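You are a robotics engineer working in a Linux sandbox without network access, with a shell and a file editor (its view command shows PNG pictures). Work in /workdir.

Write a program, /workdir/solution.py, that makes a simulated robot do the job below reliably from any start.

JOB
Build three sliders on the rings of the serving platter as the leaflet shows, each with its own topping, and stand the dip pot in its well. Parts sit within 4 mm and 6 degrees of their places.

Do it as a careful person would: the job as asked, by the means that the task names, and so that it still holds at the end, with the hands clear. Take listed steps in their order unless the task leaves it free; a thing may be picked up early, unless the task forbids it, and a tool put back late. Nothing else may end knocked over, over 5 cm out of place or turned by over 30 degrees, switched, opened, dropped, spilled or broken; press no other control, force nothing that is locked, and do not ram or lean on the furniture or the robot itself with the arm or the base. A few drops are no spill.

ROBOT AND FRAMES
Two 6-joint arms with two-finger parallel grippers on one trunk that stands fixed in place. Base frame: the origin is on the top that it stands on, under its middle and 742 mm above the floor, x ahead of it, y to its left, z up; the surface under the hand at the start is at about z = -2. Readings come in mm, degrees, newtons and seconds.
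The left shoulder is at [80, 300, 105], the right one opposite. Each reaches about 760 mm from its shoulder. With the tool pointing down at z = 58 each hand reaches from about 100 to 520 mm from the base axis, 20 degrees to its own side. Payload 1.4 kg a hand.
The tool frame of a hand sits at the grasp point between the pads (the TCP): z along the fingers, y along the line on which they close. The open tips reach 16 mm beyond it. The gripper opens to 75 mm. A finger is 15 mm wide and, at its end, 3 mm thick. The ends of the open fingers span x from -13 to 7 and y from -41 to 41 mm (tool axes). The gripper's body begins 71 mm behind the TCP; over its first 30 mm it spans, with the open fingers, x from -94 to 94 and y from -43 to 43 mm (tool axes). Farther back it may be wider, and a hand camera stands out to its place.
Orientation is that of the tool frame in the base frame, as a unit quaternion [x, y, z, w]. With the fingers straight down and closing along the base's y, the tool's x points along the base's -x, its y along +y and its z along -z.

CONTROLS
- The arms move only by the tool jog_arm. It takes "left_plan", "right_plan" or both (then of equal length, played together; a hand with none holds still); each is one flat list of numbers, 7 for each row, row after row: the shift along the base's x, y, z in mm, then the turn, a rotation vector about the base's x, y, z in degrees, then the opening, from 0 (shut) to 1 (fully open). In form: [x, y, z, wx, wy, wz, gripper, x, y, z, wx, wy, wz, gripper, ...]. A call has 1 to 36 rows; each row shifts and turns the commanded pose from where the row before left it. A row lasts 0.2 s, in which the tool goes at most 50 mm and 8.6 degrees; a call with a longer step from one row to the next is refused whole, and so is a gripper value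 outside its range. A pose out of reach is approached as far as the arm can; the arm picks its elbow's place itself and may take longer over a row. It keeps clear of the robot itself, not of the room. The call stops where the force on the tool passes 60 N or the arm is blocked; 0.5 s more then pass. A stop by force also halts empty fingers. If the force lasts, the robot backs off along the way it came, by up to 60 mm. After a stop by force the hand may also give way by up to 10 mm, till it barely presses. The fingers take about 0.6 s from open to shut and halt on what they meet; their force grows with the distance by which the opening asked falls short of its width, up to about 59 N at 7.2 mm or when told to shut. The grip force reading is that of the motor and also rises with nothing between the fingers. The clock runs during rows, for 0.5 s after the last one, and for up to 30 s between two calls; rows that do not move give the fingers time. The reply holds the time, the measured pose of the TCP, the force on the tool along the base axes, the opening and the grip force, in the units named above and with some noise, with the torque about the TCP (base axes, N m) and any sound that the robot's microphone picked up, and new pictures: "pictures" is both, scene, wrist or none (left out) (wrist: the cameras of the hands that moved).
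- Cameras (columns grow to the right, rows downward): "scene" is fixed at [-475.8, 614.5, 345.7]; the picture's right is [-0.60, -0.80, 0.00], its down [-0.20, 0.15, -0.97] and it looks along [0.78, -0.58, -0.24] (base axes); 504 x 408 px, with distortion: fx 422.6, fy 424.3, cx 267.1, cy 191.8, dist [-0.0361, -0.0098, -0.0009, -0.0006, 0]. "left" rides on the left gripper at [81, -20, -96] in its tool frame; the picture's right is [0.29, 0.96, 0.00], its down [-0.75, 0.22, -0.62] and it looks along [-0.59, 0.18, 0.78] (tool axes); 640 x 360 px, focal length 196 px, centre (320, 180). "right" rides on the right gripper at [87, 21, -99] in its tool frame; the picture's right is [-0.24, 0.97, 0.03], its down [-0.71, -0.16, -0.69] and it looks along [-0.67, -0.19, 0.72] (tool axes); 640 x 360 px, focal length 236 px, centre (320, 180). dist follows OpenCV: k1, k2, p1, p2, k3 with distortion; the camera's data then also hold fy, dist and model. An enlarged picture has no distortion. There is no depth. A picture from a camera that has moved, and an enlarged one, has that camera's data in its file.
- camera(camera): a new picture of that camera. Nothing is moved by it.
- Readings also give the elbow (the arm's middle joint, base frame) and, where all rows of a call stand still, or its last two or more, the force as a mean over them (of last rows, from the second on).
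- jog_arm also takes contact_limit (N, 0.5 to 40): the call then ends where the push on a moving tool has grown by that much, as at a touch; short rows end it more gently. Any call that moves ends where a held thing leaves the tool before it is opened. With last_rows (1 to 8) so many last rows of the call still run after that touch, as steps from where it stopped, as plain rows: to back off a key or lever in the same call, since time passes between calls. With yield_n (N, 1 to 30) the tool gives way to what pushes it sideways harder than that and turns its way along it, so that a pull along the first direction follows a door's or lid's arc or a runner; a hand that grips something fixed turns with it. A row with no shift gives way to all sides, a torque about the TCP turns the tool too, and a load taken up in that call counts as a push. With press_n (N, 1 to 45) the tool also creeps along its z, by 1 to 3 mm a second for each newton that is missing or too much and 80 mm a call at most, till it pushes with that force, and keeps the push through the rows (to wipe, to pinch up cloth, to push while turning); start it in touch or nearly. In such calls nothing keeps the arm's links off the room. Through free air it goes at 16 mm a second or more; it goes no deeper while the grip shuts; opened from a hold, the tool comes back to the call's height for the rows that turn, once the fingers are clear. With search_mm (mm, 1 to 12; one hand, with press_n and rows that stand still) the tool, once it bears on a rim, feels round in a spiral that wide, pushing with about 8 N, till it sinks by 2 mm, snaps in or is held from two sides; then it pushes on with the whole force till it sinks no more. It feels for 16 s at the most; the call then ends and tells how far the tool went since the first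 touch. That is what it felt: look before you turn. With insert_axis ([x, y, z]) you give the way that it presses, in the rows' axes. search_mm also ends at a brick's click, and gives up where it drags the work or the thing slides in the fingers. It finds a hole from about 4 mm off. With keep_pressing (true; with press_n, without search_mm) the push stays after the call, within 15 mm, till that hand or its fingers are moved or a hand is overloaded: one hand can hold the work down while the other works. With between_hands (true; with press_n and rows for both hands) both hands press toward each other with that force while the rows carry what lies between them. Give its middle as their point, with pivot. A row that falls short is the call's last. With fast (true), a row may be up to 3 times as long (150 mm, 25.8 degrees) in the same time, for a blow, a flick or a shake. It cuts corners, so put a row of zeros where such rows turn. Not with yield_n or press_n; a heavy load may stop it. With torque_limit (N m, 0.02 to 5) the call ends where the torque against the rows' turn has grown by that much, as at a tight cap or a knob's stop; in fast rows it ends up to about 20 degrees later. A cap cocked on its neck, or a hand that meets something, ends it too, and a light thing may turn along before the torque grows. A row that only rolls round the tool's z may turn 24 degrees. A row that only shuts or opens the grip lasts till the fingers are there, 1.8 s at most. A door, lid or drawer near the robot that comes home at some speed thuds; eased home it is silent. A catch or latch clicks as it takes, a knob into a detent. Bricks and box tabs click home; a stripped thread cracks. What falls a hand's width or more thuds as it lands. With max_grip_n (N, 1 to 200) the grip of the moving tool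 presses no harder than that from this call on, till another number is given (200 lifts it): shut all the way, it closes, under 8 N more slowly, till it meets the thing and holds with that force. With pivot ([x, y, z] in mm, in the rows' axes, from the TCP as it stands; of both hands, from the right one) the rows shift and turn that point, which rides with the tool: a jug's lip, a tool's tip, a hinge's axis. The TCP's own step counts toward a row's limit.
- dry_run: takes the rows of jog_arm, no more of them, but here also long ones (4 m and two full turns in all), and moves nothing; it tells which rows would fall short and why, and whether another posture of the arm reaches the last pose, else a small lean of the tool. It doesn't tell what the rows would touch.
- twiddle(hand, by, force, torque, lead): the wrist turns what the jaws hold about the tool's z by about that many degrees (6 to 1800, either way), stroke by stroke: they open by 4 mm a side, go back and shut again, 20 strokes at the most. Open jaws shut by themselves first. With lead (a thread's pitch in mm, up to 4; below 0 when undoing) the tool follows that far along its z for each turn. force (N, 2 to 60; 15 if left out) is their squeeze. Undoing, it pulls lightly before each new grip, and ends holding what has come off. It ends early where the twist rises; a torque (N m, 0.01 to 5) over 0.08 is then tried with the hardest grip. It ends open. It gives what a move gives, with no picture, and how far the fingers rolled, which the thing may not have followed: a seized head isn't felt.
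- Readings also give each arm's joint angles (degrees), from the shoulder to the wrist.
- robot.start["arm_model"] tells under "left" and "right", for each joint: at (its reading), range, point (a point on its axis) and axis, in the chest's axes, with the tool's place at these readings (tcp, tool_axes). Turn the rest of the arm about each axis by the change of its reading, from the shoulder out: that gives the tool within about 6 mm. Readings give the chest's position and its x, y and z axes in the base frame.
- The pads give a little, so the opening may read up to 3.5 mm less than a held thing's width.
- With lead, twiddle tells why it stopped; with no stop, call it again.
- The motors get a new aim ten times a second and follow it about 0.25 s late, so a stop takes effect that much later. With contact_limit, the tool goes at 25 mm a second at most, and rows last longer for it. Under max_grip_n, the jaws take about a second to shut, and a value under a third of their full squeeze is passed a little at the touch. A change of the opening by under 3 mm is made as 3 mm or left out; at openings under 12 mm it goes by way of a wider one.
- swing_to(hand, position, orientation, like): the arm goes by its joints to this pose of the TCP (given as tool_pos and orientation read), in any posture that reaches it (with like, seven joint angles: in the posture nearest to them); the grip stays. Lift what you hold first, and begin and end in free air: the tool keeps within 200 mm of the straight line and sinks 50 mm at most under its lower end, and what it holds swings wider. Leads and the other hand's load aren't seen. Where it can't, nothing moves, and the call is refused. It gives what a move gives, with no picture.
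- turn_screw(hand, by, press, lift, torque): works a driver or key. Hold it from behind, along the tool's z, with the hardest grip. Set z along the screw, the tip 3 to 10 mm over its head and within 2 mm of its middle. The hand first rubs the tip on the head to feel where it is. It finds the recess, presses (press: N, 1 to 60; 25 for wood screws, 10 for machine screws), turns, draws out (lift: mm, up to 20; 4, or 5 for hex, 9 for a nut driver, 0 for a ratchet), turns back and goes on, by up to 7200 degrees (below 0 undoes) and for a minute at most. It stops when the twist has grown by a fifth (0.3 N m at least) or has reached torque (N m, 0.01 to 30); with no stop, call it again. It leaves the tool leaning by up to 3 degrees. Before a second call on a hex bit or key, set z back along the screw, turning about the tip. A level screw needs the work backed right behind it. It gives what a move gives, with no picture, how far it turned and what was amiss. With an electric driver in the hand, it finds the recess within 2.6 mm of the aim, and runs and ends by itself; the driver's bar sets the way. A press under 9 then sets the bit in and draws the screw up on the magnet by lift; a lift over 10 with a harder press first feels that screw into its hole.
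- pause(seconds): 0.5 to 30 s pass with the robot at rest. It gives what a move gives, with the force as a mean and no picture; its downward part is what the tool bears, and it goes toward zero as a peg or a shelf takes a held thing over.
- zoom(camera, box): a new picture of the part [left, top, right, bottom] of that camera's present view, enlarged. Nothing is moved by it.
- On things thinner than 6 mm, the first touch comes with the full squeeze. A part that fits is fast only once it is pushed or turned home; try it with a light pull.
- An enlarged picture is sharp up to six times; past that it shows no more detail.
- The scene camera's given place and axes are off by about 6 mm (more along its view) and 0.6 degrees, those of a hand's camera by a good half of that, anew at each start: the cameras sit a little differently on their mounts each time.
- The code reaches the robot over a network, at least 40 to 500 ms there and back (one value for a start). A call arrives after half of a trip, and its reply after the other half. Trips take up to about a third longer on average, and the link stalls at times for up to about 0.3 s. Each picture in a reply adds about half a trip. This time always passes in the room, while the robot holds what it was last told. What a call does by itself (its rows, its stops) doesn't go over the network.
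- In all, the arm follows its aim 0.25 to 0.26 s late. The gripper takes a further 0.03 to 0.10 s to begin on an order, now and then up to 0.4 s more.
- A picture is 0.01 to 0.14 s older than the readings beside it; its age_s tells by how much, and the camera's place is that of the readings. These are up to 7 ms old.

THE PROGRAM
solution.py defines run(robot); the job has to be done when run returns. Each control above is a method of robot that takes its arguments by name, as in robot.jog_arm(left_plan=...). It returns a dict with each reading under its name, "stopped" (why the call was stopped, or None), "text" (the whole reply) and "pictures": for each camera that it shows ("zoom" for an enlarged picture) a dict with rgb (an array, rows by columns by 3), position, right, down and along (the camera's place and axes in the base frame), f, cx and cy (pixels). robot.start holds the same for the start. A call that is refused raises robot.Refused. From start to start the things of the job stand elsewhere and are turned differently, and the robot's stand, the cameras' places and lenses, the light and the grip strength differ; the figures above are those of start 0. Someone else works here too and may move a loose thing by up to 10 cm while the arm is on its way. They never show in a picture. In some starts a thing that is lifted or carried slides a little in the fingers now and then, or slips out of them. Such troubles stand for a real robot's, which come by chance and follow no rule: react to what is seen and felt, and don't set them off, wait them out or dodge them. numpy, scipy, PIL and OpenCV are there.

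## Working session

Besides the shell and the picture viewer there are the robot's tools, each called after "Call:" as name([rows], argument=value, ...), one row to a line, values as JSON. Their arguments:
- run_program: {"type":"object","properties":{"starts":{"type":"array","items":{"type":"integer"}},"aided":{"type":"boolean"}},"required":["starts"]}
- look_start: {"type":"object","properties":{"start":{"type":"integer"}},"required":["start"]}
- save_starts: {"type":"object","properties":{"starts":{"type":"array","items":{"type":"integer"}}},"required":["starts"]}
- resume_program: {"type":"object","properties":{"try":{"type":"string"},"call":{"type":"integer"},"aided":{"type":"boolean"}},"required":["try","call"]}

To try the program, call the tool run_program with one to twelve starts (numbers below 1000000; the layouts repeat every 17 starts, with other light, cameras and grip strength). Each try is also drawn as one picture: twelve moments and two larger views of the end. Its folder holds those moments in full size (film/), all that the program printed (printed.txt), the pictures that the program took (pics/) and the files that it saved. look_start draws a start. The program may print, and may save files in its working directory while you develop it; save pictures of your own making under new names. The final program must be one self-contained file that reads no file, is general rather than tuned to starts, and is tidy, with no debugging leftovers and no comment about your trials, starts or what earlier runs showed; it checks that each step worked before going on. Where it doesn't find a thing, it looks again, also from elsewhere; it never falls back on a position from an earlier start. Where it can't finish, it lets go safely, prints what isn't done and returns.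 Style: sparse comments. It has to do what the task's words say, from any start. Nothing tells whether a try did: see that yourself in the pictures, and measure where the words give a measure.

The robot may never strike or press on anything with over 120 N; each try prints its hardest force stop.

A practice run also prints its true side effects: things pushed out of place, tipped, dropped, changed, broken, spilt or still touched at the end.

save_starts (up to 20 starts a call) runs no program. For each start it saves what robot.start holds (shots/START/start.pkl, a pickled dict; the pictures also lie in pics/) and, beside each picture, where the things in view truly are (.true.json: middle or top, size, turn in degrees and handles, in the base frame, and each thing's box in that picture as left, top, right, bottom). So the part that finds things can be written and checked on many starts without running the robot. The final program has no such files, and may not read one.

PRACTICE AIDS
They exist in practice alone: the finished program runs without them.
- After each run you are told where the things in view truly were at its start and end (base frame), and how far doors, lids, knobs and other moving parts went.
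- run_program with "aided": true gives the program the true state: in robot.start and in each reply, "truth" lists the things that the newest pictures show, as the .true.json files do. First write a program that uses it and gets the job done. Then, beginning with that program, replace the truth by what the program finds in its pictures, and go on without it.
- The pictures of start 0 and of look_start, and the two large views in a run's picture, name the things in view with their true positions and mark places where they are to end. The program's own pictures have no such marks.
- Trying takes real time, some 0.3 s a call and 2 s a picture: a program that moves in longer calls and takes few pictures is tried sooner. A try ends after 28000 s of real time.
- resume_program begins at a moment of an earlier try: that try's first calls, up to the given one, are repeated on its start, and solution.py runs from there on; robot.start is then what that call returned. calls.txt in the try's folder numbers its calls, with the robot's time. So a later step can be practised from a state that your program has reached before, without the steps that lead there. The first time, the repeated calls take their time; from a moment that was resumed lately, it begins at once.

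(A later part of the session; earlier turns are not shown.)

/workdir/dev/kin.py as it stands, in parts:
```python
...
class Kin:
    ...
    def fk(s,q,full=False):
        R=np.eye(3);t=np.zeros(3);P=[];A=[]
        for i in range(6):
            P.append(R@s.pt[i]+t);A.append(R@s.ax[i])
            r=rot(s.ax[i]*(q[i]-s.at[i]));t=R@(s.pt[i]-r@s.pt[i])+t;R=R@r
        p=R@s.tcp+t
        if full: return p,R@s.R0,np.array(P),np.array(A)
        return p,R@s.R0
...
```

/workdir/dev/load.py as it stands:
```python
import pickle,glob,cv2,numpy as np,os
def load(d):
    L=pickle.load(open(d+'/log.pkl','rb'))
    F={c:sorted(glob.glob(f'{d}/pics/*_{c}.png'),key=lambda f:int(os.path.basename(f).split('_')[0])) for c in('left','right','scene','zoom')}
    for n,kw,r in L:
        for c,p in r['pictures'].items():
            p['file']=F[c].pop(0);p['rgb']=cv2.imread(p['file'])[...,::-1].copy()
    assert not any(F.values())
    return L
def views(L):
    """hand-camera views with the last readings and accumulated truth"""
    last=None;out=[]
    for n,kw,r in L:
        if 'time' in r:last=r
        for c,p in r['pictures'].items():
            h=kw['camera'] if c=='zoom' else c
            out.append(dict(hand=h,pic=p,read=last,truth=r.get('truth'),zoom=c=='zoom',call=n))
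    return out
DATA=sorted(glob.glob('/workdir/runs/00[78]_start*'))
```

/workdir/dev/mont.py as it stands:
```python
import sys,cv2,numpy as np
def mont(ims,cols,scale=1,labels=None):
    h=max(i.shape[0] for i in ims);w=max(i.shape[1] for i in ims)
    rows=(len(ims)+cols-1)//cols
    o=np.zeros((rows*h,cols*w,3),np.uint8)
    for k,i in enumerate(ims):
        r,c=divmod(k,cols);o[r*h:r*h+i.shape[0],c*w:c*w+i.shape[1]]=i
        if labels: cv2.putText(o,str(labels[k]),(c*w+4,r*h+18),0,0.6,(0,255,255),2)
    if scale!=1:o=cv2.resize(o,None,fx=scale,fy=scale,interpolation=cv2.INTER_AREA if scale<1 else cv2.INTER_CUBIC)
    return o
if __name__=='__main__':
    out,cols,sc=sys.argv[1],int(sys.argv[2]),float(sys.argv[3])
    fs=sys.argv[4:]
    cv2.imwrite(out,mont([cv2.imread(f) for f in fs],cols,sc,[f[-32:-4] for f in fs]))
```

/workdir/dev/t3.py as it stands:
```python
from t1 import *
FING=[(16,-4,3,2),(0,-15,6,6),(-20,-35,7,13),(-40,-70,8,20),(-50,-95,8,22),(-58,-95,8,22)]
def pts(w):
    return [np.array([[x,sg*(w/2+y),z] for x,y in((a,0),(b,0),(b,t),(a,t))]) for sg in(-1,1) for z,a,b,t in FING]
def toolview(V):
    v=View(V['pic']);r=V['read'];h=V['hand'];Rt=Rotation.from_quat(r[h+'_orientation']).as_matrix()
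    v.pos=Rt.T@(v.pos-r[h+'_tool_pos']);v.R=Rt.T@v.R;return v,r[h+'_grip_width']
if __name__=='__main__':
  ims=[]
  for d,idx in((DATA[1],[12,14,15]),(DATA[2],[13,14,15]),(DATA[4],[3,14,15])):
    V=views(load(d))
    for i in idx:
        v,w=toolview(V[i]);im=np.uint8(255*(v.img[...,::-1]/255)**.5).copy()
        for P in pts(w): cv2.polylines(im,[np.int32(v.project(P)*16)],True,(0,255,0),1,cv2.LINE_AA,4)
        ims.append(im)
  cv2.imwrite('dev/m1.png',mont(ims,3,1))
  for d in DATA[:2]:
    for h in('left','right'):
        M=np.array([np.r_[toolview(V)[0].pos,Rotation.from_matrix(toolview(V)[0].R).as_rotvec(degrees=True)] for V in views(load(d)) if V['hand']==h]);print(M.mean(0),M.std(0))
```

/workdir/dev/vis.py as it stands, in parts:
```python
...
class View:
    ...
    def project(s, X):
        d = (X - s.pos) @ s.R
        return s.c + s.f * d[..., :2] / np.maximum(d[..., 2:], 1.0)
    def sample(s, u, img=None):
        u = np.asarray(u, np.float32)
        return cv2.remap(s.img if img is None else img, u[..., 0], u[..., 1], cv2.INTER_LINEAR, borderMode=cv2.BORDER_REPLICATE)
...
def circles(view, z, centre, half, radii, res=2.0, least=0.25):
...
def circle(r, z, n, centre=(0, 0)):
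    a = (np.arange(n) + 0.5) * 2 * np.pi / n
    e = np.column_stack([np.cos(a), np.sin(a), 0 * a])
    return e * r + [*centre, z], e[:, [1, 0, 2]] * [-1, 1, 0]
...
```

View /workdir/dev/m1.png

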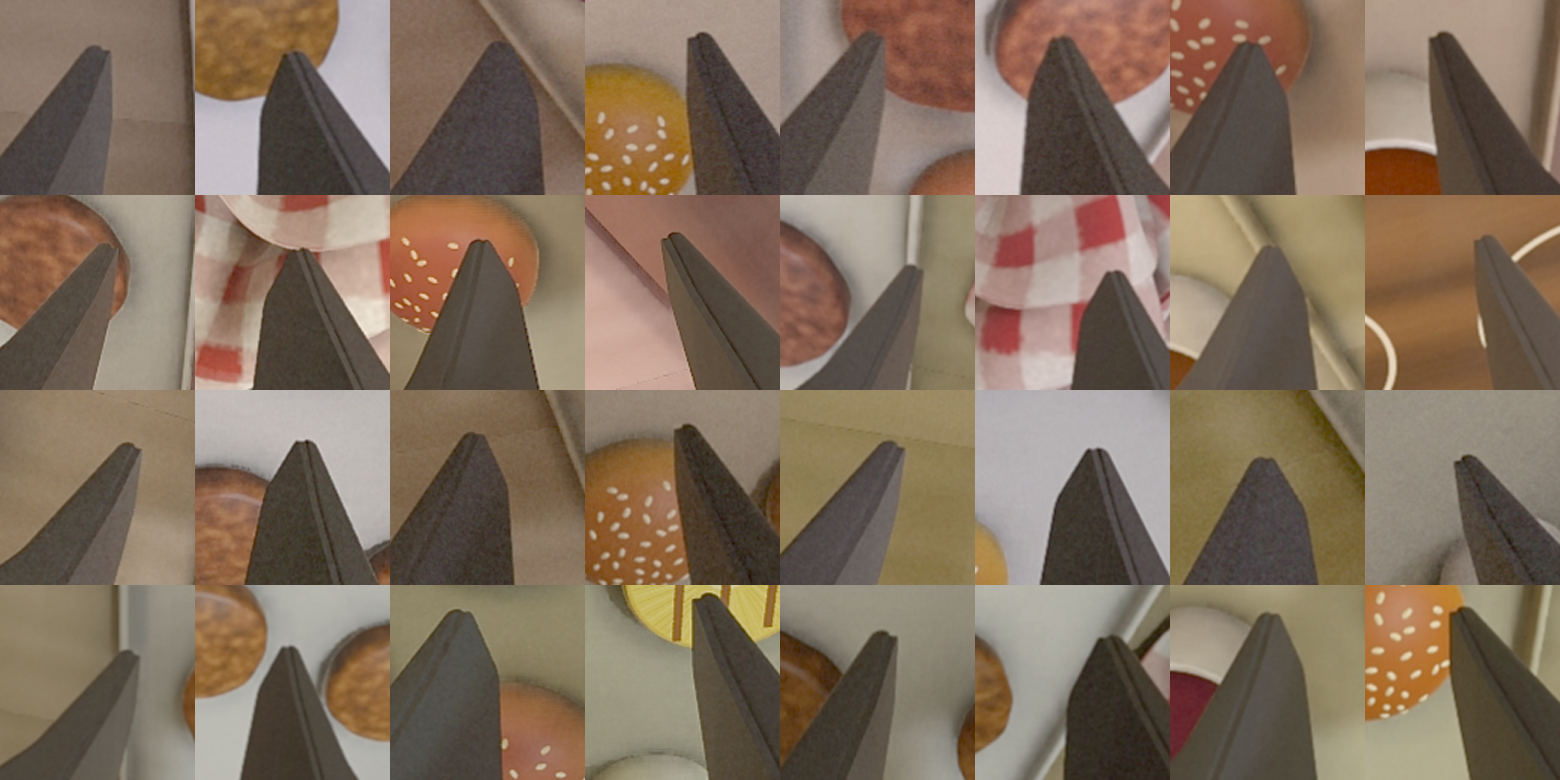

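```bash
cd /workdir && python3 dev/mont.py dev/m1.png 3 0.8 runs/005_start22/pics/*zoom.png; cat runs/005_start22/calls.txt | cut -c1-150
```

```text
1 1.5 s jog_arm
2 1.7 s zoom
3 2.0 s zoom
4 3.6 s jog_arm
5 3.9 s zoom
6 5.5 s jog_arm
7 5.7 s zoom
8 7.3 s jog_arm
9 7.5 s zoom
10 9.1 s jog_arm
11 9.3 s zoom
12 12.5 s jog_arm
13 14.0 s jog_arm
14 14.2 s zoom
15 15.8 s jog_arm
16 16.0 s zoom
17 17.6 s jog_arm
18 17.8 s zoom
19 21.0 s jog_arm
20 22.8 s jog_arm
21 23.7 s jog_arm
22 24.6 s jog_arm
23 25.6 s jog_arm
24 26.5 s jog_arm
25 27.4 s jog_arm
26 28.3 s jog_arm
27 29.2 s jog_arm
28 30.1 s jog_arm
29 31.0 s jog_arm
30 32.0 s jog_arm
31 32.9 s jog_arm
32 33.8 s jog_arm
33 34.7 s jog_arm
34 35.6 s jog_arm
35 36.5 s jog_arm
36 37.4 s jog_arm
37 38.4 s jog_arm
38 39.4 s jog_arm
39 40.2 s jog_arm
40 41.2 s jog_arm
41 42.1 s jog_arm
42 43.1 s jog_arm
43 44.0 s jog_arm
44 44.9 s jog_arm
45 45.8 s jog_arm
46 46.7 s jog_arm
47 47.6 s jog_arm
48 48.6 s jog_arm
49 49.6 s jog_arm
50 50.5 s jog_arm
51 51.4 s jog_arm
52 52.3 s jog_arm
53 53.2 s jog_arm
54 54.1 s jog_arm
55 55.1 s jog_arm
56 56.0 s jog_arm
57 56.9 s jog_arm
58 57.9 s jog_arm
59 58.8 s jog_arm
60 59.9 s jog_arm
61 61.0 s jog_arm
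62 62.1 s jog_arm
63 63.2 s jog_arm
64 64.3 s jog_arm
65 65.5 s jog_arm
66 66.7 s jog_arm
67 67.8 s jog_arm
68 68.9 s jog_arm
69 70.0 s jog_arm
70 71.1 s jog_arm
71 72.2 s jog_arm
72 73.9 s jog_arm
73 77.6 s pause
```

View /workdir/dev/m1.png

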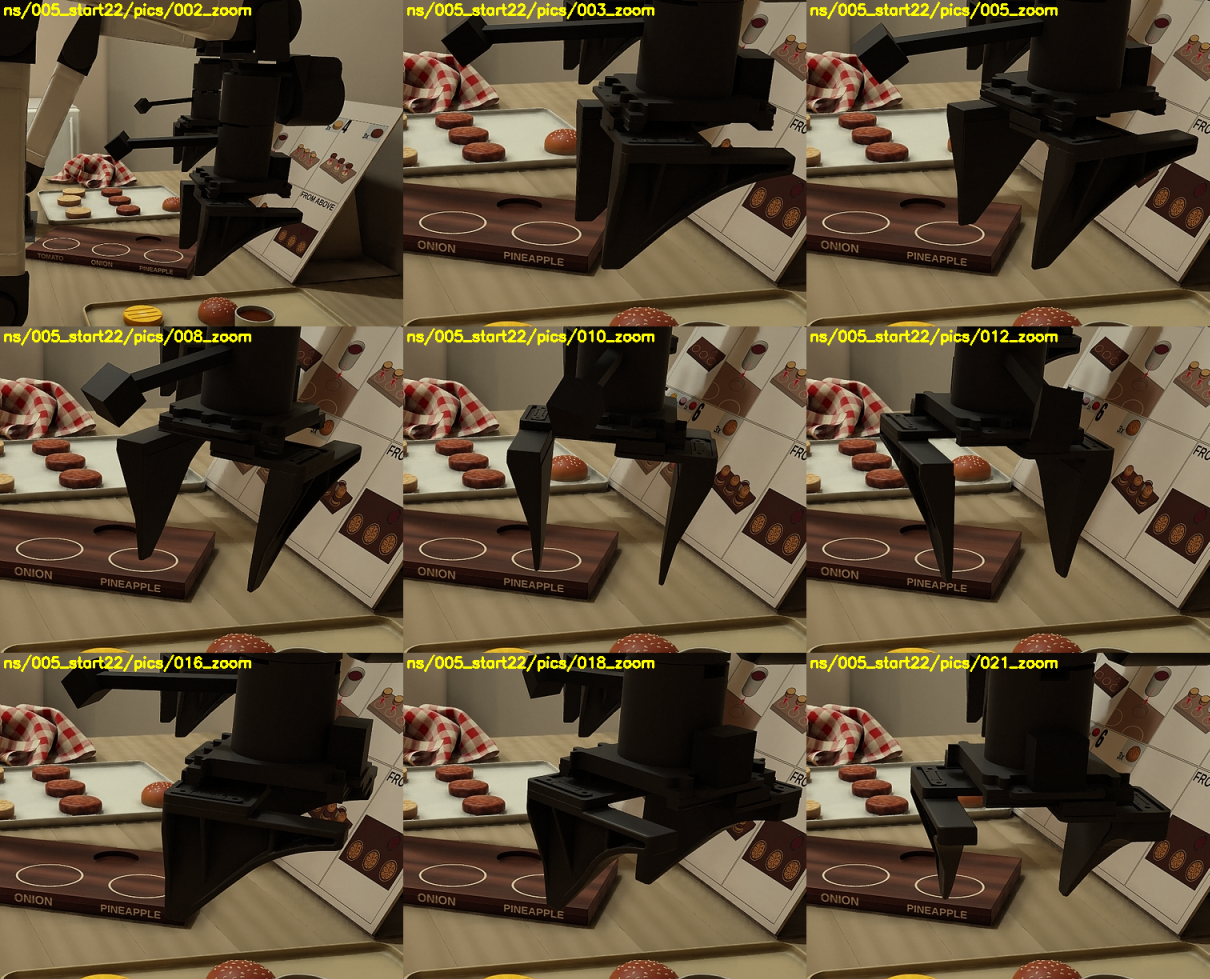

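```bash
cd /workdir && cat > dev/t5.py <<'E'
from t3 import *
def tipcloud(m,w,sg):
    a0,b0,t0,a1,b1,t1=m
    return np.array([[x,sg*(w/2+y),z] for z,a,b,t in((16,a0,b0,t0),(-8,a1,b1,t1)) for x,y in((a,0),(b,0),(b,t),(a,t))])
def tipedges(v,m,w,sg):
    P=tipcloud(m,w,sg);u=v.project(P);i=cv2.convexHull(np.float32(u),returnPoints=False)[:,0];U=[];N=[]
    for a,b in zip(i,np.roll(i,-1)):
        if a>3 and b>3: continue
        d=u[b]-u[a];L=np.linalg.norm(d);k=max(1,int(L/2)) if (a<4 and b<4) else 16
        t=(np.arange(k)[:,None]+.5)/k;n=np.array([d[1],-d[0]])/L
        if n@(u[a]-u.mean(0))<0:n=-n
        U.append(u[a]+t*d);N.append(n+0*t)
    return np.vstack(U),np.vstack(N)
def grad(v):
    g=cv2.GaussianBlur(np.log(v.img.max(2)+12),(0,0),1.0)
    return np.dstack([cv2.Sobel(g,-1,1,0),cv2.Sobel(g,-1,0,1)])/8
def findtip(v,G,m,w,sg,c=(0,0),span=30):
    U,N=tipedges(v,m,w,sg);c=np.array(c,float)
    for t in(np.arange(-span,span+1.),np.arange(-1,1.01,.125)):
        D=c+np.stack(np.meshgrid(t,t),-1).reshape(-1,2)
        g=v.sample(U+D[:,None],G);e=(g*N).sum(2);sc=(e/(np.linalg.norm(g,axis=2)+.12)).mean(1)
        c=D[sc.argmax()]
    return c,sc.max()
def calib(v,G,m,w):
    tips=np.array([[3,sg*(w/2+1),13] for sg in(-1,1)]);F=[findtip(v,G,m,w,sg) for sg in(-1,1)]
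    u=v.project(tips)+[f[0] for f in F]
    r=least_squares(lambda d:(v.project(tips-d)-u).ravel(),np.zeros(3))
    return r.x,np.abs(r.fun).max(),[f[1] for f in F]
if __name__=='__main__':
  S=[]
  for d in DATA:
    V=views(load(d))
    for i in(14,15):
        v,w=toolview(V[i]);S.append((v,grad(v),w,v.pos.copy()))
  m=np.array([-6,6,3,-22,7,8.])
  for it in range(4):
    for v,G,w,p0 in S:
        d,e,sc=calib(v,G,m,w);v.pos=v.pos+d
        if it==3:print(v.pos-p0,round(e,2),np.round(sc,2),w)
    D=np.array([v.pos-p0 for v,G,w,p0 in S]);print('mean',D.mean(0),D[::2].mean(0),D[1::2].mean(0),'sd',D.std(0),m)
    if it==3:break
    f=lambda m:np.mean([findtip(v,G,m,w,sg,span=2)[1] for v,G,w,_ in S for sg in(-1,1)])
    best=f(m)
    for st in(1,.4):
      for k in(0,2,3,4,5):
        for sgn in(1,-1):
            while True:
                m2=m.copy();m2[k]+=sgn*st;b=f(m2)
                if b<=best:break
                best,m=b,m2
    print(best,m)
  ims=[]
  for v,G,w,_ in S[:8]:
    im=cv2.resize(np.uint8(255*(v.img[...,::-1]/255)**.5),None,fx=2,fy=2,interpolation=cv2.INTER_CUBIC)
    for sg in(-1,1):
        for u in tipedges(v,m,w,sg)[0]: cv2.circle(im,tuple(map(int,(u*2+.5)*16)),12,(0,255,0),-1,cv2.LINE_AA,4)
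        ims.append(cv2.getRectSubPix(im,(190,260),tuple(map(float,2*v.project(np.array([-4,sg*(w/2+2),4.]))))))
  cv2.imwrite('dev/m1.png',mont(ims,8,1))
E
time python3 dev/t5.py
```

```text
mean [ 1.51 -0.53  1.28] [ 2.18 -0.46  1.56] [ 0.84 -0.59  1.  ] sd [3.33 2.23 3.15] [ -6.   6.   3. -22.   7.   8.]
0.5930057077056486 [ -5.8   6.    3.  -24.8   5.    8. ]
mean [ 0.87 -0.54  1.57] [ 1.75 -0.47  2.  ] [-0.01 -0.6   1.15] sd [3.44 2.32 3.63] [ -5.8   6.    3.  -24.8   5.    8. ]
0.6206244054298208 [ -5.2   6.    2.6 -25.2   5.    8. ]
mean [ 0.74 -0.53  1.61] [ 1.59 -0.45  2.03] [-0.11 -0.61  1.18] sd [3.43 2.32 3.67] [ -5.2   6.    2.6 -25.2   5.    8. ]
0.6213960051795213 [ -5.2   6.    2.6 -25.2   5.    8. ]
[1.89 0.22 1.1 ] 0.33 [0.58 0.74] 75.0
[ 1.22 -2.59 -0.18] 0.07 [0.59 0.66] 75.0
[ 1.67  1.73 -1.64] 0.78 [0.53 0.71] 75.1
[ 1.08  1.89 -0.48] 0.58 [0.63 0.61] 74.9
[ 1.4  -0.23  0.78] 0.71 [0.52 0.65] 75.0
[ 1.18 -0.37 -1.1 ] 0.0 [0.72 0.63] 75.0
[ 0.75 -5.3   4.93] 0.26 [0.58 0.75] 75.0
[-1.35 -3.56  3.65] 0.19 [0.61 0.51] 74.7
[ 4.89 -2.37 -3.77] 0.39 [0.6  0.72] 74.5
[-2.33 -0.58  2.94] 0.19 [0.65 0.63] 75.1
[ 0.57 -1.35  3.3 ] 0.79 [0.55 0.78] 75.0
[ 2.73 -0.68  3.7 ] 1.14 [0.63 0.66] 74.5
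[ 8.43 -2.1  -7.02] 0.06 [0.49 0.75] 74.8
[-7.74 -2.09  7.57] 0.58 [0.65 0.7 ] 75.0
[-2.15 -1.31  6.51] 1.94 [0.54 0.66] 75.1
[ 0.04 -1.35 -2.39] 0.2 [0.64 0.69] 75.1
[ 4.47  0.13 -0.59] 0.65 [0.37 0.71] 74.8
[-4.18 -5.35  1.76] 0.59 [0.64 0.56] 74.5
[-4.88  0.91  6.34] 0.0 [0.55 0.74] 74.8
[5.36 1.19 1.64] 0.52 [0.68 0.74] 74.5
[ 7.45 -0.31 -3.06] 0.85 [0.48 0.74] 74.9
[ 2.03  4.75 -3.4 ] 1.41 [0.66 0.62] 74.5
[-0.89  1.57  3.69] 0.77 [0.58 0.65] 75.0
[-0.95 -0.03  3.81] 1.9 [0.61 0.68] 74.8
[-2.28 -1.16  6.32] 0.25 [0.59 0.72] 74.9
[ 1.61 -1.73  1.77] 2.11 [0.61 0.68] 74.9
[1.86 1.56 0.12] 1.66 [0.25 0.72] 74.6
[ 2.79 -4.72  4.22] 0.4 [0.65 0.65] 74.9
[4.   3.39 6.72] 4.07 [0.34 0.74] 74.5
[-4.45  0.2   2.21] 1.71 [0.63 0.67] 75.0
[-2.66  0.01  7.01] 0.33 [0.27 0.72] 75.0
[ 2.92  3.09 -5.42] 1.25 [0.67 0.7 ] 75.0
[ 2.63 -3.04  4.03] 0.33 [0.47 0.76] 75.1
[-1.79  1.59 -0.2 ] 0.84 [0.64 0.43] 75.1
mean [ 0.75 -0.53  1.61] [ 1.6  -0.45  2.05] [-0.11 -0.61  1.18] sd [3.43 2.32 3.67] [ -5.2   6.    2.6 -25.2   5.    8. ]
real	0m16.461s
user	0m15.861s
sys	0m0.495s
```

View /workdir/dev/m1.png

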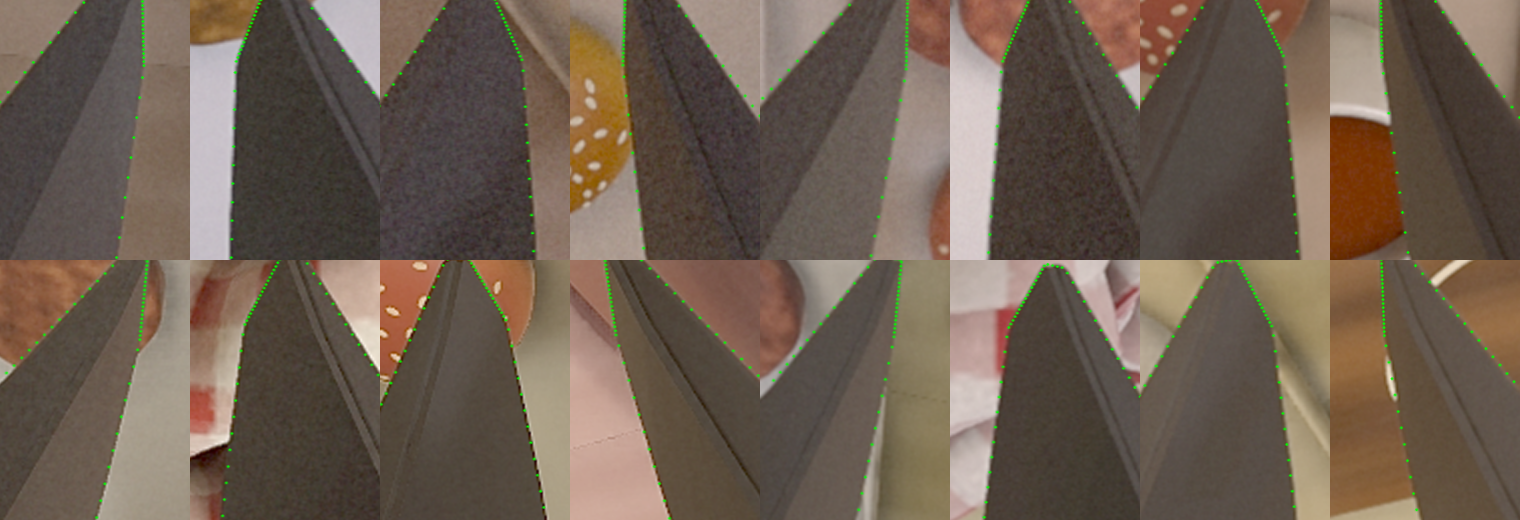

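```bash
cd /workdir && cat > dev/t6.py <<'E'
from t5 import *
import pickle
M=np.array([-7,4.3,2.6,-27,3.3,8])
FING=[(16,-7,4.3,2.6),(-8,-27,4,8),(-20,-38,5,13),(-40,-70,8,20),(-50,-95,9,23),(-62,-95,9,25)]
def mask(v,tv,w,margin=2.):
    for sg in(-1,1):
        S=[np.array([[x,sg*(w/2+y),z] for x,y in((a,0),(b,0),(b,t),(a,t))]) for z,a,b,t in FING]
        for a,b in zip(S,S[1:]): cv2.fillConvexPoly(v.free,cv2.convexHull(np.int32(np.rint(tv.project(np.vstack([a,b]))))),0)
    B=np.array([[x,y,z] for x in(-95,10) for y in(-65,65) for z in(-58,-80)]);cv2.fillConvexPoly(v.free,cv2.convexHull(np.int32(tv.project(B))),0)
    k=int(margin*v.f/140);v.free=cv2.erode(v.free,cv2.getStructuringElement(cv2.MORPH_ELLIPSE,(2*k+1,2*k+1)))
KIND={'bottom bun':'bottom','fried patty':'patty','tomato slice':'tomato','onion slice':'onion','pineapple slice':'pineapple','sesame top bun':'top','dip pot':'pot','serving platter':'platter'}
def things(V):
    T={}
    for v in V:
        for t in v['truth'] or []:
            if t['name'] in KIND: T[(t['name'],tuple(t['centre']))]=t
    T=list(T.values());P=[t for t in T if t['name'].startswith('serv')][0];s=(P['size'][0]+P['size'][1]*.5)/380
    Z=[]
    for t in T:
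        k=KIND[t['name']];h=18*s if k=='platter' else PROFILE[k][-1][1]*s;o=0 if k=='platter' else 3.8
        Z+=[t['foot_top_z'][0]-o,t['centre'][2]-o-h/2,t['foot_top_z'][1]-o-h]
    z=np.mean(Z)
    return s,z,[(KIND[t['name']],np.array([*t['centre'][:2],z+(18*s if t is P else 3.8)]),rot([0,0,np.radians(t['yaw'])*(t is P)])) for t in T]
def solve(v,Fs,s,v0):
    X=np.vstack([p+s*F['P']@R.T for F,p,R in Fs]);u,n=[np.vstack([F[k] for F,_,_ in Fs]) for k in 'un'];w=np.sqrt(np.concatenate([F['w'] for F,_,_ in Fs]))
    def f(x):
        v.pos=v0[0]+x[:3];v.R=rot(x[3:]/200)@v0[1]
        return np.r_[((v.project(X)-u)*n).sum(1)*w,x/20]
    r=least_squares(f,np.r_[v.pos-v0[0],200*Rotation.from_matrix(v.R@v0[1].T).as_rotvec()],loss='cauchy');f(r.x)
    return r
OUT={}
if __name__=='__main__':
 for d in DATA[int(sys.argv[1])::2]:
    V=views(load(d));s,z,T=things(V);dm={}
    for i in(14,15):
        v,w=toolview(V[i]);dm[V[i]['hand']]=calib(v,grad(v),M,w)[0]
    rows=[];lastc={h:(np.zeros(3),np.eye(3)) for h in dm}
    for i,W in enumerate(V):
        if W['hand']=='scene' or W['zoom']:continue
        h=W['hand'];tv,w=toolview(W);tv.pos=tv.pos+dm[h];v=View(W['pic']);Rt=v.R@tv.R.T;v.pos=v.pos+Rt@dm[h];v0=(v.pos,v.R);mask(v,tv,w)
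        v.pos=v.pos+Rt@lastc[h][0];v.R=v.R@lastc[h][1]
        c=v.pos+v.R[:,2]*(z-v.pos[2])/v.R[2,2]*.7
        C,_=circles(v,z+15,c,280,np.arange(21,40,1.5),least=.55)
        if len(C)<2:continue
        A=np.array([c[1][:2] for c in C]);Bp=np.vstack([p[:2] if k!='platter' else p[:2]+s*RINGS@R[:2,:2].T for k,p,R in T])
        D=(Bp[None]-A[:,None]);cand=D.reshape(-1,2);cand=cand[np.linalg.norm(cand,axis=1)<55]
        if not len(cand):continue
        sc=[np.exp(-.5*(np.linalg.norm(D-c,axis=2).min(1)/14)**2).sum()-np.linalg.norm(c)/60 for c in cand];c=cand[np.argmax(sc)]
        E=np.linalg.norm(D-c,axis=2);j=E.argmin(1);m=E.min(1)<25
        if m.sum()<2:continue
        u=v.project(np.c_[A,np.full(len(A),z+15)])[m];X=np.c_[Bp[j],np.full(len(A),z+15)][m];v1=(v.pos,v.R)
        def f(x):
            v.pos=v1[0]+x[:3];v.R=rot(x[3:]/200)@v1[1];return np.r_[(v.project(X)-u).ravel()/3,x/8]
        f(least_squares(f,np.zeros(6),loss='soft_l1').x)
        for reach in(9,4):
            Fs=[]
            for k,p,R in T:
                if np.linalg.norm(p-v.pos)>430:continue
                F=fit(v,k,p,R,s,reach,1.5)
                if F and F['good']>.6 and F['seen']>(.25 if k=='platter' else .5):Fs.append((F,p,R))
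            if not Fs:break
            r=solve(v,Fs,s,v0)
        if sum(3 if F['kind']=='platter' else 1 for F,_,_ in Fs)<3:continue
        lastc[h]=(Rt.T@(v.pos-v0[0]),v0[1].T@v.R)
        rows.append(dict(i=i,h=h,q=W['read'][h+'_joint angles'],v0=v0,v=(v.pos,v.R),tv=(tv.pos,tv.R),f=v.f,c=v.c,Fs=Fs,rms=np.median(abs(r.fun))))
    OUT[d]=dict(rows=rows,s=s,z=z,T=T,dm=dm,start={k:V[0]['read'][k] for k in('arm_model','chest position')})
    print(d,len(rows),np.median([r['rms'] for r in rows]),max(r['rms'] for r in rows),flush=True)
 pickle.dump(OUT,open(f'dev/poses{sys.argv[1]}.pkl','wb'))
E
export OMP_NUM_THREADS=1 OPENBLAS_NUM_THREADS=1; time (python3 dev/t6.py 0 & python3 dev/t6.py 1; wait)
cat > dev/t7.py <<'E'
from t1 import *
import pickle
O={**pickle.load(open('dev/poses0.pkl','rb')),**pickle.load(open('dev/poses1.pkl','rb'))}
if __name__=='__main__':
  for d in DATA[:2]:
    for h in('left','right'):
        for r in O[d]['rows']:
            if r['h']!=h:continue
            R0=r['v0'][1]@r['tv'][1].T;p0=r['v0'][0]-R0@r['tv'][0];R=r['v'][1]@r['tv'][1].T;p=r['v'][0]-R@r['tv'][0]
            print(h[0],r['i'],np.delete(r['q'],2).round(0),(R0.T@(p-p0)).round(1),Rotation.from_matrix(R0.T@R).as_rotvec(degrees=True).round(1),len(r['Fs']),round(r['rms'],2))
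E
python3 dev/t7.py
```

```text
/workdir/runs/007_start103 27 0.36091147201211615 0.8094907551066266
/workdir/runs/007_start102 28 0.45722352932722754 0.7167762053203544
/workdir/runs/007_start105 27 0.3684824848575856 0.6842922999117858
/workdir/runs/007_start104 27 0.4106523174645229 0.5452671508366888
/workdir/runs/007_start107 28 0.3969487296094281 0.8404606612033343
/workdir/runs/007_start106 31 0.3865204216207593 0.5797101571581029
/workdir/runs/007_start109 29 0.42294171733675234 0.6782145245275601
/workdir/runs/007_start108 29 0.39779951226055377 0.7058364443748426
/workdir/runs/008_start111 32 0.3823853684485525 0.7891764260744484
/workdir/runs/007_start110 26 0.41120314195009755 0.6598443534819998
/workdir/runs/008_start113 26 0.41157512970478183 0.6127127002074984
/workdir/runs/008_start112 29 0.39716385336529747 0.6589793953291386
/workdir/runs/008_start115 28 0.40582798987400537 0.7262823998634452
/workdir/runs/008_start114 28 0.3992274625302341 0.6056227039520503
/workdir/runs/008_start117 26 0.39621014155819756 0.7776834820670555
/workdir/runs/008_start116 31 0.3906568581337124 0.6363451959152238
/workdir/runs/008_start118 28 0.41978368683695644 0.79095623617982
l 2 [ 0. 25. 73. 82. 90.  1.] [ 1.9  0.1 -4. ] [ 2.9 -0.1 -1.1] 4 0.72
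l 4 [-14. -16. 111.  85.  90.   1.] [ 2.5 -3.6 -0.8] [ 2.1 -0.9 -1.3] 7 0.45
l 6 [ 15. -16. 111.  85.  90.   0.] [ 2.4 -4.5 -0.6] [ 1.5 -0.5 -1.4] 7 0.52
l 8 [ 50. -17. 111.  86.  90.  -0.] [ 3.  -3.9  1.2] [ 1.3 -0.2 -1.5] 7 0.61
l 10 [ 24. -17. 103.  80. 104.  46.] [ 7.1 -2.1 -1.4] [ 1.   0.9 -0.6] 8 0.72
l 13 [ -0.  -6. 104.  81.  90.   0.] [ 2.6 -3.6 -1. ] [ 1.6 -0.8 -1.2] 8 0.51
l 16 [-42.  -2. 119.  63.  90. -21.] [ 0.1 -2.2 -0. ] [ 2.4 -1.1 -1.5] 7 0.52
l 17 [-36.  16.  99.  65.  90.  29.] [-0.1 -1.  -2.2] [ 2.9  1.1 -1.2] 3 0.41
l 19 [-19.  12. 104.  63.  90.  15.] [ 0.9 -0.4 -1.6] [ 2.7  0.4 -1.1] 5 0.52
l 20 [ -4.  11. 105.  64.  90.  21.] [ 2.8 -1.1 -1.8] [ 2.2 -0.1 -1.2] 7 0.65
l 21 [ 62.   5. 107.  68.  90.   3.] [ 2.2 -0.1  3.2] [ 1.8  0.5 -0.6] 1 0.12
l 22 [ 53.  20.  96.  64.  90. -19.] [ 3.4 -1.2  4.4] [ 2.  -1.3 -1. ] 1 0.16
l 23 [42. 26. 81. 61. 90. 11.] [ 5.7 -0.8  1.7] [ 1.3  0.3 -1.4] 3 0.37
l 24 [34. 23. 92. 65. 90. 12.] [ 2.9 -1.2  1.5] [ 0.9  0.1 -1.5] 3 0.34
r 1 [ 0. 25. 73. 82. 90.  1.] [ 6.1  2.6 -0.3] [ 2.6 -3.2  2.5] 3 0.46
r 3 [-14. -16. 110.  86.  90.   1.] [ 4.1 -2.7  1.4] [ 1.5 -2.2  2.1] 6 0.51
r 5 [ 15. -17. 111.  86.  90.  -0.] [3.  1.3 1.4] [ 2.6 -1.5  2.2] 5 0.48
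r 7 [ 50. -17. 111.  86.  90.  -0.] [3.3 2.3 1.3] [ 2.6 -1.4  2. ] 6 0.43
r 9 [  0. -16. 111.  86.  90.   0.] [5.2 0.1 1.8] [ 2.3 -2.3  2.2] 5 0.47
r 12 [  0.  -6. 105.  82.  90.   0.] [3.9 0.4 0.8] [ 2.5 -1.8  2.2] 6 0.48
r 25 [  4.  -2. 119.  64.  90.   5.] [ 2.9 -2.4 -0.2] [ 1.5 -2.1  2. ] 4 0.4
r 26 [-20.   7. 110.  63.  90.  26.] [ 1.7 -0.  -1.5] [ 1.7 -1.4  2.3] 3 0.27
r 28 [ 27.   1. 116.  63.  90. -30.] [2.6 1.9 0.1] [ 3.1 -1.   2.3] 6 0.49
r 30 [20. 16. 99. 54. 90. -3.] [ 3.   1.4 -0.2] [ 2.6 -2.1  2. ] 3 0.3
r 31 [69. 24. 85. 59. 89. 32.] [0.3 1.5 2.9] [ 1.4 -1.1  2. ] 2 0.37
r 32 [60. 28. 78. 62. 90.  0.] [1.3 2.7 3.4] [ 2.1 -1.1  2.5] 2 0.36
r 33 [45. 33. 72. 62. 90. 35.] [6.  3.1 2.2] [ 2.3 -4.5  1.5] 3 0.46
r 34 [57. 40. 66. 54. 90.  0.] [2.8 3.3 1. ] [ 2.2 -0.5  2.7] 4 0.42
l 2 [ 0. 25. 73. 82. 90.  1.] [ 0.3 -0.9 -2.4] [-0.5 -1.2 -1. ] 4 0.81
l 4 [-15. -16. 110.  86.  90.   0.] [ 1.   5.7 -2.8] [ 0.2 -2.  -0.7] 6 0.62
l 6 [ 15. -17. 111.  86.  90.  -0.] [ 0.4 -2.3 -3. ] [-1.1 -1.6 -1.1] 6 0.39
l 8 [ 50. -17. 111.  86.  90.   0.] [-2.4 -5.5 -1.8] [-1.4 -1.4 -1.4] 8 0.68
l 10 [ 38.  -8.  96.  82. 107.  61.] [ 3.8 -8.  -9.4] [ 0.6 -1.4 -1.1] 5 0.61
l 13 [  0.  -6. 105.  81.  90.   1.] [ 2.9  4.1 -3.6] [ 0.2 -2.3 -0.9] 7 0.75
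l 16 [-30.   1. 115.  63.  90. -14.] [ 2.7  4.4 -3. ] [-0.6 -1.5 -1.2] 5 0.6
l 17 [-25.  18.  96.  66.  90.  16.] [-0.9  5.1 -1.5] [ 2.  -1.6 -0.7] 3 0.35
l 19 [-12.  12. 104.  64.  90.  31.] [-0.2  1.5 -1.6] [ 0.6 -2.2 -1. ] 6 0.49
l 20 [  8.  13. 102.  64.  90.   3.] [ 2.9 -0.2 -3.6] [-0.1 -2.2 -0.9] 5 0.61
l 22 [58. 15. 94. 60. 89. 22.] [ 1.  -5.1  1.6] [-0.5 -1.6 -0.7] 2 0.38
l 23 [58. 29. 79. 52. 90.  1.] [ 2.1 -5.7  0.7] [-1.2 -1.5 -0.7] 3 0.31
l 24 [ 51.  23.  92.  53.  90. -30.] [-1.9 -4.6  1.7] [-1.6 -0.6 -1.2] 1 0.14
r 1 [ 0. 25. 73. 82. 90.  1.] [ 6.3 -2.7 -9.9] [-0.5 -0.4 -2. ] 3 0.33
r 3 [-14. -16. 111.  85.  90.   1.] [ 2.7 -4.  -1.6] [ 0.5  0.8 -1.5] 4 0.35
r 5 [ 15. -16. 111.  85.  90.   1.] [ 1.7 -2.6 -1.1] [ 2.2  0.6 -0.6] 5 0.36
r 7 [ 50. -17. 111.  86.  90.   0.] [ 1.7 -6.4  1.7] [ 3.   0.9 -0.6] 5 0.26
r 9 [ -0. -17. 111.  86.  90.  -1.] [ 4.  -2.2 -1.6] [ 1.9  0.6 -1.1] 5 0.38
r 12 [ -0.  -6. 105.  82.  90.  -0.] [ 2.1 -2.  -2.5] [ 1.8  1.3 -1.2] 5 0.3
r 25 [-28.   1. 116.  63.  90. -15.] [ 4.9  2.  -1.5] [ 0.8  0.9 -0.8] 5 0.35
r 26 [ -9.  13. 103.  64.  90.   7.] [ 3.   0.2 -2.8] [ 1.4  0.4 -1.3] 4 0.41
r 27 [ 17.  -5. 122.  63.  90. -28.] [ 3.8 -3.3 -1.6] [ 1.5  1.5 -0.7] 4 0.31
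r 29 [ 11.  18.  96.  65.  90. -35.] [ 4.6  1.1 -8.7] [ 2.4  1.8 -0.4] 2 0.34
r 30 [72. 20. 87. 61. 89. 21.] [  3.5 -13.1   4.6] [ 2.8 -0.  -1.7] 2 0.25
r 31 [59. 25. 86. 69. 90.  8.] [ 1.5 -9.7  3.3] [ 2.7 -0.3 -1.2] 1 0.18
r 32 [42. 22. 85. 73. 90. 10.] [ 1.4 -3.3  1.1] [ 3.7 -0.7 -0.8] 3 0.38
r 33 [ 54.  27.  78.  63.  91. -33.] [ 8.1 -5.2 -0.9] [ 1.5  3.  -1.1] 3 0.36
real	1m26.348s
user	2m35.109s
sys	0m0.543s
```

```bash
cd /workdir && cat > dev/t8.py <<'E'
from t7 import *
from kin import Kin
from scipy.linalg import block_diag,cho_factor,cho_solve
from scipy.optimize import minimize
def skew(v):return np.cross(np.eye(3),v)
S=[]
for d in DATA:
    for h in('left','right'):
        K=Kin(O[d]['start'],h);rows=[];ql=None;sgn=np.zeros(6)
        L=pickle.load(open(d+'/log.pkl','rb'));Q=[np.delete(r[h+'_joint angles'],2) for _,_,r in L if 'time' in r];SG={}
        b=Q[0].copy()
        for q in Q:
            b=np.clip(b,q-.4,q+.4);SG[tuple(q)]=(q-b)/.4
        for r in O[d]['rows']:
            if r['h']!=h:continue
            R0=r['v0'][1]@r['tv'][1].T;p0=r['v0'][0]-R0@r['tv'][0];R=r['v'][1]@r['tv'][1].T;p=r['v'][0]-R@r['tv'][0]
            q=np.radians(np.delete(r['q'],2));pp,RR,P,A=K.fk(q,True)
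            I=np.zeros((6,6))
            for F,po,Ro in r['Fs']:
                ray=(po-r['v'][0]);N=np.diag([.4,.4,.2,.02,.02,.006])**2;N[:3,:3]+=np.outer(ray,ray)*(.012 if F['kind']!='platter' else .003)**2
                if F['kind']=='platter':N[3,3]=N[4,4]=.002**2
                Hh=np.linalg.solve(np.eye(6)+F['H']@N,F['H'])
                Jm=np.eye(6);Jm[:3,3:]=-skew(po-p);I+=Jm.T@Hh@Jm
            rows.append(dict(e=np.r_[p-p0,Rotation.from_matrix(R@R0.T).as_rotvec()],C=np.linalg.inv(I),q=q,p=p0,R=R0,J=np.vstack([np.cross(A,p0-P).T,A.T]),sg=SG[tuple(np.delete(r['q'],2))],fk=np.r_[p0-pp,Rotation.from_matrix(R0@RR.T).as_rotvec()],base=P[0],cam=r['v0'][0]))
        S.append(rows)
U=np.array([1,1,1,57.3,57.3,57.3])
print('meas sd',np.median([np.sqrt(np.diag(r['C'])) for s in S for r in s],0)*U)
print('err mean/sd',np.mean([r['e'] for s in S for r in s],0)*U,np.std([r['e'] for s in S for r in s],0)*U)
print('fk diff',np.std([r['fk'] for s in S for r in s],0)*U)
def kernels(rows):
    K={};lin=lambda f:(lambda F:F@F.T)(np.vstack([np.reshape(f(r),(6,-1)) for r in rows]))
    I=np.eye(6);D=1/57.3;Q=np.array([r['q'] for r in rows]);Pp=np.array([r['p'] for r in rows]);n=len(rows)
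    rbf=lambda X,l:np.exp(-.5*((X[:,None]-X[None])**2).sum(2)/l**2);ex=lambda k:np.kron(k,np.ones((6,6)))
    for j in range(6):
        kj=lin(lambda r:r['J'][:,j]*D)
        K[f'off{j}']=kj;K[f'gain{j}']=kj*ex(np.outer(Q[:,j]-Q[:,j].mean(),Q[:,j]-Q[:,j].mean()));K[f'wig{j}']=kj*ex(rbf(Q[:,[j]],.35));K[f'white{j}']=kj*ex(np.eye(n));K[f'lash{j}']=lin(lambda r:r['J'][:,j]*D*r['sg'][j])
    for nm,B in(('pos',I[:,:3]),('rot',I[:,3:]*D)):
        k=lin(lambda r:B)
        K['base'+nm]=k;K['tool'+nm]=lin(lambda r:B@r['R']);K['white'+nm]=k*ex(np.eye(n))
        for l in(.4,1.):K[f'gpq{nm}{l}']=k*ex(rbf(Q,l))
        for l in(80,250):K[f'gpp{nm}{l}']=k*ex(rbf(Pp,l))
    K['tiltbase']=lin(lambda r:np.vstack([-skew(r['p']-r['base']),np.eye(3)])*D)
    K['camrot']=lin(lambda r:np.vstack([-skew(r['p']-r['cam']),np.eye(3)])@r['R']*D)
    K['scale%']=lin(lambda r:np.r_[r['p']-r['base'],0,0,0]*.01)
    return K
def learn(kernels,S=S):
    KK=[kernels(s) for s in S];names=list(KK[0]);KK=[np.array([k[n] for n in names]) for k in KK]
    E=[np.concatenate([r['e'] for r in s]) for s in S];C=[block_diag(*[r['C'] for r in s]) for s in S]
    def f(x):
        v=np.exp(2*x);L=0;g=0
        for k,e,c in zip(KK,E,C):
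            cf=cho_factor(np.tensordot(v,k,1)+c);Ki=cho_solve(cf,np.eye(len(e)));a=Ki@e
            L+=.5*e@a+np.log(np.diag(cf[0])).sum();g=g+v*np.tensordot(k,Ki-np.outer(a,a),2)
        return L,g
    r=minimize(f,np.full(len(names),-1.),jac=True,method='L-BFGS-B',bounds=[(-5,3)]*len(names),options=dict(maxiter=150))
    print(round(r.fun,1),{n:round(float(np.exp(x)),2) for n,x in zip(names,r.x) if x>-3.5})
if __name__=='__main__':learn(kernels)
E
time python3 dev/t8.py
```

```text
meas sd [0.6  0.63 0.61 0.22 0.25 0.16]
err mean/sd [-2.59 -0.61  0.15 -0.39 -0.76 -0.02] [3.27 4.96 3.36 1.67 2.17 2.07]
fk diff [0.24 0.22 0.24 0.06 0.06 0.06]
-5236.1 {'gain0': 0.09, 'wig0': 0.06, 'white0': 0.05, 'lash0': 0.03, 'off1': 0.62, 'gain1': 0.19, 'off3': 2.19, 'lash3': 0.06, 'off4': 1.67, 'gain4': 0.73, 'wig4': 0.09, 'lash4': 0.07, 'off5': 1.95, 'gain5': 0.16, 'lash5': 0.06, 'basepos': 5.74, 'toolpos': 1.84, 'gpqpos1.0': 0.47, 'gpppos80': 0.37, 'gpppos250': 1.32, 'toolrot': 0.31, 'whiterot': 0.1, 'gpqrot0.4': 0.06, 'gpprot80': 0.11, 'gpprot250': 0.14, 'tiltbase': 0.62, 'scale%': 0.12}
real	0m10.710s
user	0m19.512s
sys	0m0.171s
```

```bash
cd /workdir && cat > dev/t9.py <<'E'
from t8 import *
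K0={h:Kin(O[DATA[0]]['start'],h) for h in('left','right')}
for s in S:
    for r in s:
        pp,RR,P,A=K0['left' if r['base'][1]>0 else 'right'].fk(r['q'],True);r['P']=P;r['A']=A
        com=[(P[1]+P[2])/2,(P[2]+P[3])/2,P[4],P[5],pp+RR@[-30,0,-90]];m=[1.2,.9,.45,.35,.8]
        r['tau']=np.array([sum(np.cross(c-P[j],[0,0,-9.81e-3*mm])@A[j] for c,mm in list(zip(com,m))[max(j-1,0):]) for j in range(6)])
        k=K0['left' if r['base'][1]>0 else 'right'];R=np.eye(3);r['L']=[]
        for j in range(6):R=R@rot(k.ax[j]*(r['q'][j]-k.at[j]));r['L'].append(R)
print(np.mean([r['tau'] for s in S for r in s],0),np.std([r['tau'] for s in S for r in s],0))
def k2(rows):
    K=kernels(rows);lin=lambda f:(lambda F:F@F.T)(np.vstack([np.reshape(f(r),(6,-1)) for r in rows]));D=1/57.3
    for j in range(5):
        K[f'linkpos{j}']=lin(lambda r:np.vstack([r['L'][j],np.zeros((3,3))]))
        K[f'linkrot{j}']=lin(lambda r:np.vstack([-skew(r['p']-r['P'][j+1]),np.eye(3)])@r['L'][j]*D)
        if j:K[f'sag{j}']=lin(lambda r:r['J'][:,j]*D*r['tau'][j])
    for n,a in(('along',[-.6,0,.8]),('up',[.8,0,.6]),('y',[0,1,0])):K['tool'+n]=lin(lambda r:np.r_[r['R']@a,0,0,0])
    del K['toolpos']
    return K
learn(k2)
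E
export OMP_NUM_THREADS=1 OPENBLAS_NUM_THREADS=1; time python3 dev/t9.py
```

```text
meas sd [0.6  0.63 0.61 0.22 0.25 0.16]
err mean/sd [-2.59 -0.61  0.15 -0.39 -0.76 -0.02] [3.27 4.96 3.36 1.67 2.17 2.07]
fk diff [0.24 0.22 0.24 0.06 0.06 0.06]
[ 0.    6.03  5.18  0.18 -0.   -0.  ] [0.   2.52 0.21 0.2  0.03 0.  ]
-5309.0 {'gain0': 0.09, 'wig0': 0.07, 'white0': 0.05, 'off1': 0.7, 'gain1': 0.15, 'off3': 2.12, 'lash3': 0.04, 'off4': 1.21, 'gain4': 0.52, 'lash4': 0.07, 'off5': 1.66, 'gain5': 0.08, 'lash5': 0.06, 'basepos': 5.74, 'gpqpos1.0': 0.37, 'gpppos80': 0.37, 'gpppos250': 1.02, 'toolrot': 0.27, 'whiterot': 0.1, 'gpqrot0.4': 0.07, 'gpprot80': 0.11, 'tiltbase': 0.63, 'linkpos1': 0.29, 'linkrot1': 0.12, 'linkpos2': 0.04, 'sag3': 0.38, 'linkpos4': 1.18, 'linkrot4': 1.03, 'sag4': 0.11, 'toolalong': 3.14}
real	0m4.836s
user	0m4.492s
sys	0m0.190s
```

```bash
cd /workdir && cat > dev/t10.py <<'E'
exec(open('dev/t9.py').read().replace('learn(k2)',''))
D=1/57.3
def feats(r):
    F=[(f'off{j}',r['J'][:,j]*D,s) for j,s in enumerate((.7,.8,.7,2.2,1.7,2))]
    for i in range(3):
        e=np.eye(3)[i];F+=[(f'base{i}',np.r_[e,0,0,0],6),(f'tb{i}',np.r_[np.cross(e,r['p']-r['base']),e]*D,.6),(f'cr{i}',np.r_[0,0,0,r['R']@e]*D,.35),(f'lp{i}',np.r_[r['L'][4]@e,0,0,0],1.),(f'lr{i}',np.r_[np.cross(r['L'][4]@e,r['p']-r['P'][5]),r['L'][4]@e]*D,.5)]
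    for n,a in(('along',[-.6,0,.8]),('up',[.8,0,.6]),('y',[0,1,0])):F.append((n,np.r_[r['R']@a,0,0,0],3.))
    F+=[('g4',r['J'][:,4]*D*(r['q'][4]-1.57),.7),('g1',r['J'][:,1]*D*r['q'][1],.3),('g0',r['J'][:,0]*D*r['q'][0],.3),('sag3',r['J'][:,3]*D*r['tau'][3],.5)]
    return sorted(F,key=lambda f:f[0])
X=[];RES=[]
for s in S:
    A=np.vstack([np.array([f[1] for f in feats(r)]).T for r in s]);sd=np.array([f[2] for f in feats(s[0])])
    W=np.linalg.inv(block_diag(*[r['C']+np.diag([.4,.4,.4,.003,.003,.003])**2 for r in s]));e=np.concatenate([r['e'] for r in s])
    x=np.linalg.solve(A.T@W@A+np.diag(sd**-2.),A.T@W@e);X.append(x);RES.append((e-A@x).reshape(-1,6))
X=np.array(X);N=[f[0] for f in feats(s[0])]
for n,m,sd in zip(N,X.mean(0),X.std(0)):print(n,round(m,2),round(sd,2),end=' | ')
print();print(np.vstack(RES).std(0)*U,np.median(abs(np.vstack(RES)),0)*1.48*U)
al=np.array([O[d]['dm'][h]@[-.6,0,.8] for d in DATA for h in('left','right')]);print(np.c_[al,X[:,0]].T.round(1))
C=np.corrcoef(X.T);print([(N[i],N[j],round(C[i,j],2)) for i in range(len(N)) for j in range(i) if abs(C[i,j])>.6])
E
export OMP_NUM_THREADS=1 OPENBLAS_NUM_THREADS=1; time python3 dev/t10.py
```

```text
meas sd [0.6  0.63 0.61 0.22 0.25 0.16]
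err mean/sd [-2.59 -0.61  0.15 -0.39 -0.76 -0.02] [3.27 4.96 3.36 1.67 2.17 2.07]
fk diff [0.24 0.22 0.24 0.06 0.06 0.06]
[ 0.    6.03  5.18  0.18 -0.   -0.  ] [0.   2.52 0.21 0.2  0.03 0.  ]
along -2.54 1.37 | base0 -1.74 8.92 | base1 0.38 2.39 | base2 -1.28 2.14 | cr0 0.0 0.31 | cr1 -0.21 0.15 | cr2 -0.0 0.05 | g0 -0.08 0.13 | g1 -0.02 0.18 | g4 -0.23 0.34 | lp0 -0.27 0.47 | lp1 0.18 1.08 | lp2 0.19 0.18 | lr0 -0.05 0.23 | lr1 -0.28 0.23 | lr2 0.0 0.11 | off0 -0.06 0.25 | off1 0.62 0.48 | off2 -0.02 0.38 | off3 -0.3 2.09 | off4 -0.51 1.4 | off5 -0.1 1.78 | sag3 0.29 0.31 | tb0 -0.02 0.47 | tb1 -0.83 0.32 | tb2 0.01 0.19 | up 0.39 1.13 | y 0.09 0.75 | 
[1.39 1.07 1.4  0.45 0.58 0.29] [0.84 0.88 0.83 0.29 0.35 0.26]
[[ 0.7  0.2 -1.1  0.1  0.8 -0.5  4.4  4.5 -4.5  4.5  3.2  2.1 -8.9 10.5  7.  -0.7 -2.1  4.6  8.5 -0.9 -5.6 -2.5  4.2  4.4  7.   1.3  0.   2.4  3.5  5.2  7.5 -4.5  2.4  2. ]
 [-3.5 -0.2 -5.6 -3.9 -1.4 -4.3 -2.1 -1.9 -5.5 -0.7 -2.6 -2.5 -3.3 -0.4 -2.8 -1.4 -3.2  0.3 -2.1 -2.9 -1.3 -2.8 -2.7 -4.3 -2.5 -3.1 -4.1 -1.5 -2.1 -0.7 -3.3 -1.9 -3.2 -2.9]]
[('lp1', 'g4', np.float64(-0.76)), ('lp2', 'along', np.float64(-0.97)), ('lr0', 'g4', np.float64(0.7)), ('lr0', 'lp1', np.float64(-0.85)), ('lr1', 'lp0', np.float64(0.61)), ('lr2', 'cr2', np.float64(-0.98)), ('off1', 'g1', np.float64(-0.72)), ('off3', 'base0', np.float64(0.97)), ('off3', 'base2', np.float64(-0.62)), ('off4', 'off0', np.float64(0.89)), ('tb0', 'g4', np.float64(-0.77)), ('tb0', 'lp1', np.float64(0.69)), ('tb0', 'lr0', np.float64(-0.82)), ('tb1', 'off1', np.float64(-0.62)), ('tb2', 'base1', np.float64(0.64)), ('up', 'along', np.float64(0.76)), ('up', 'lp2', np.float64(-0.89)), ('up', 'lr1', np.float64(0.6))]
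real	0m1.521s
user	0m1.357s
sys	0m0.108s
```

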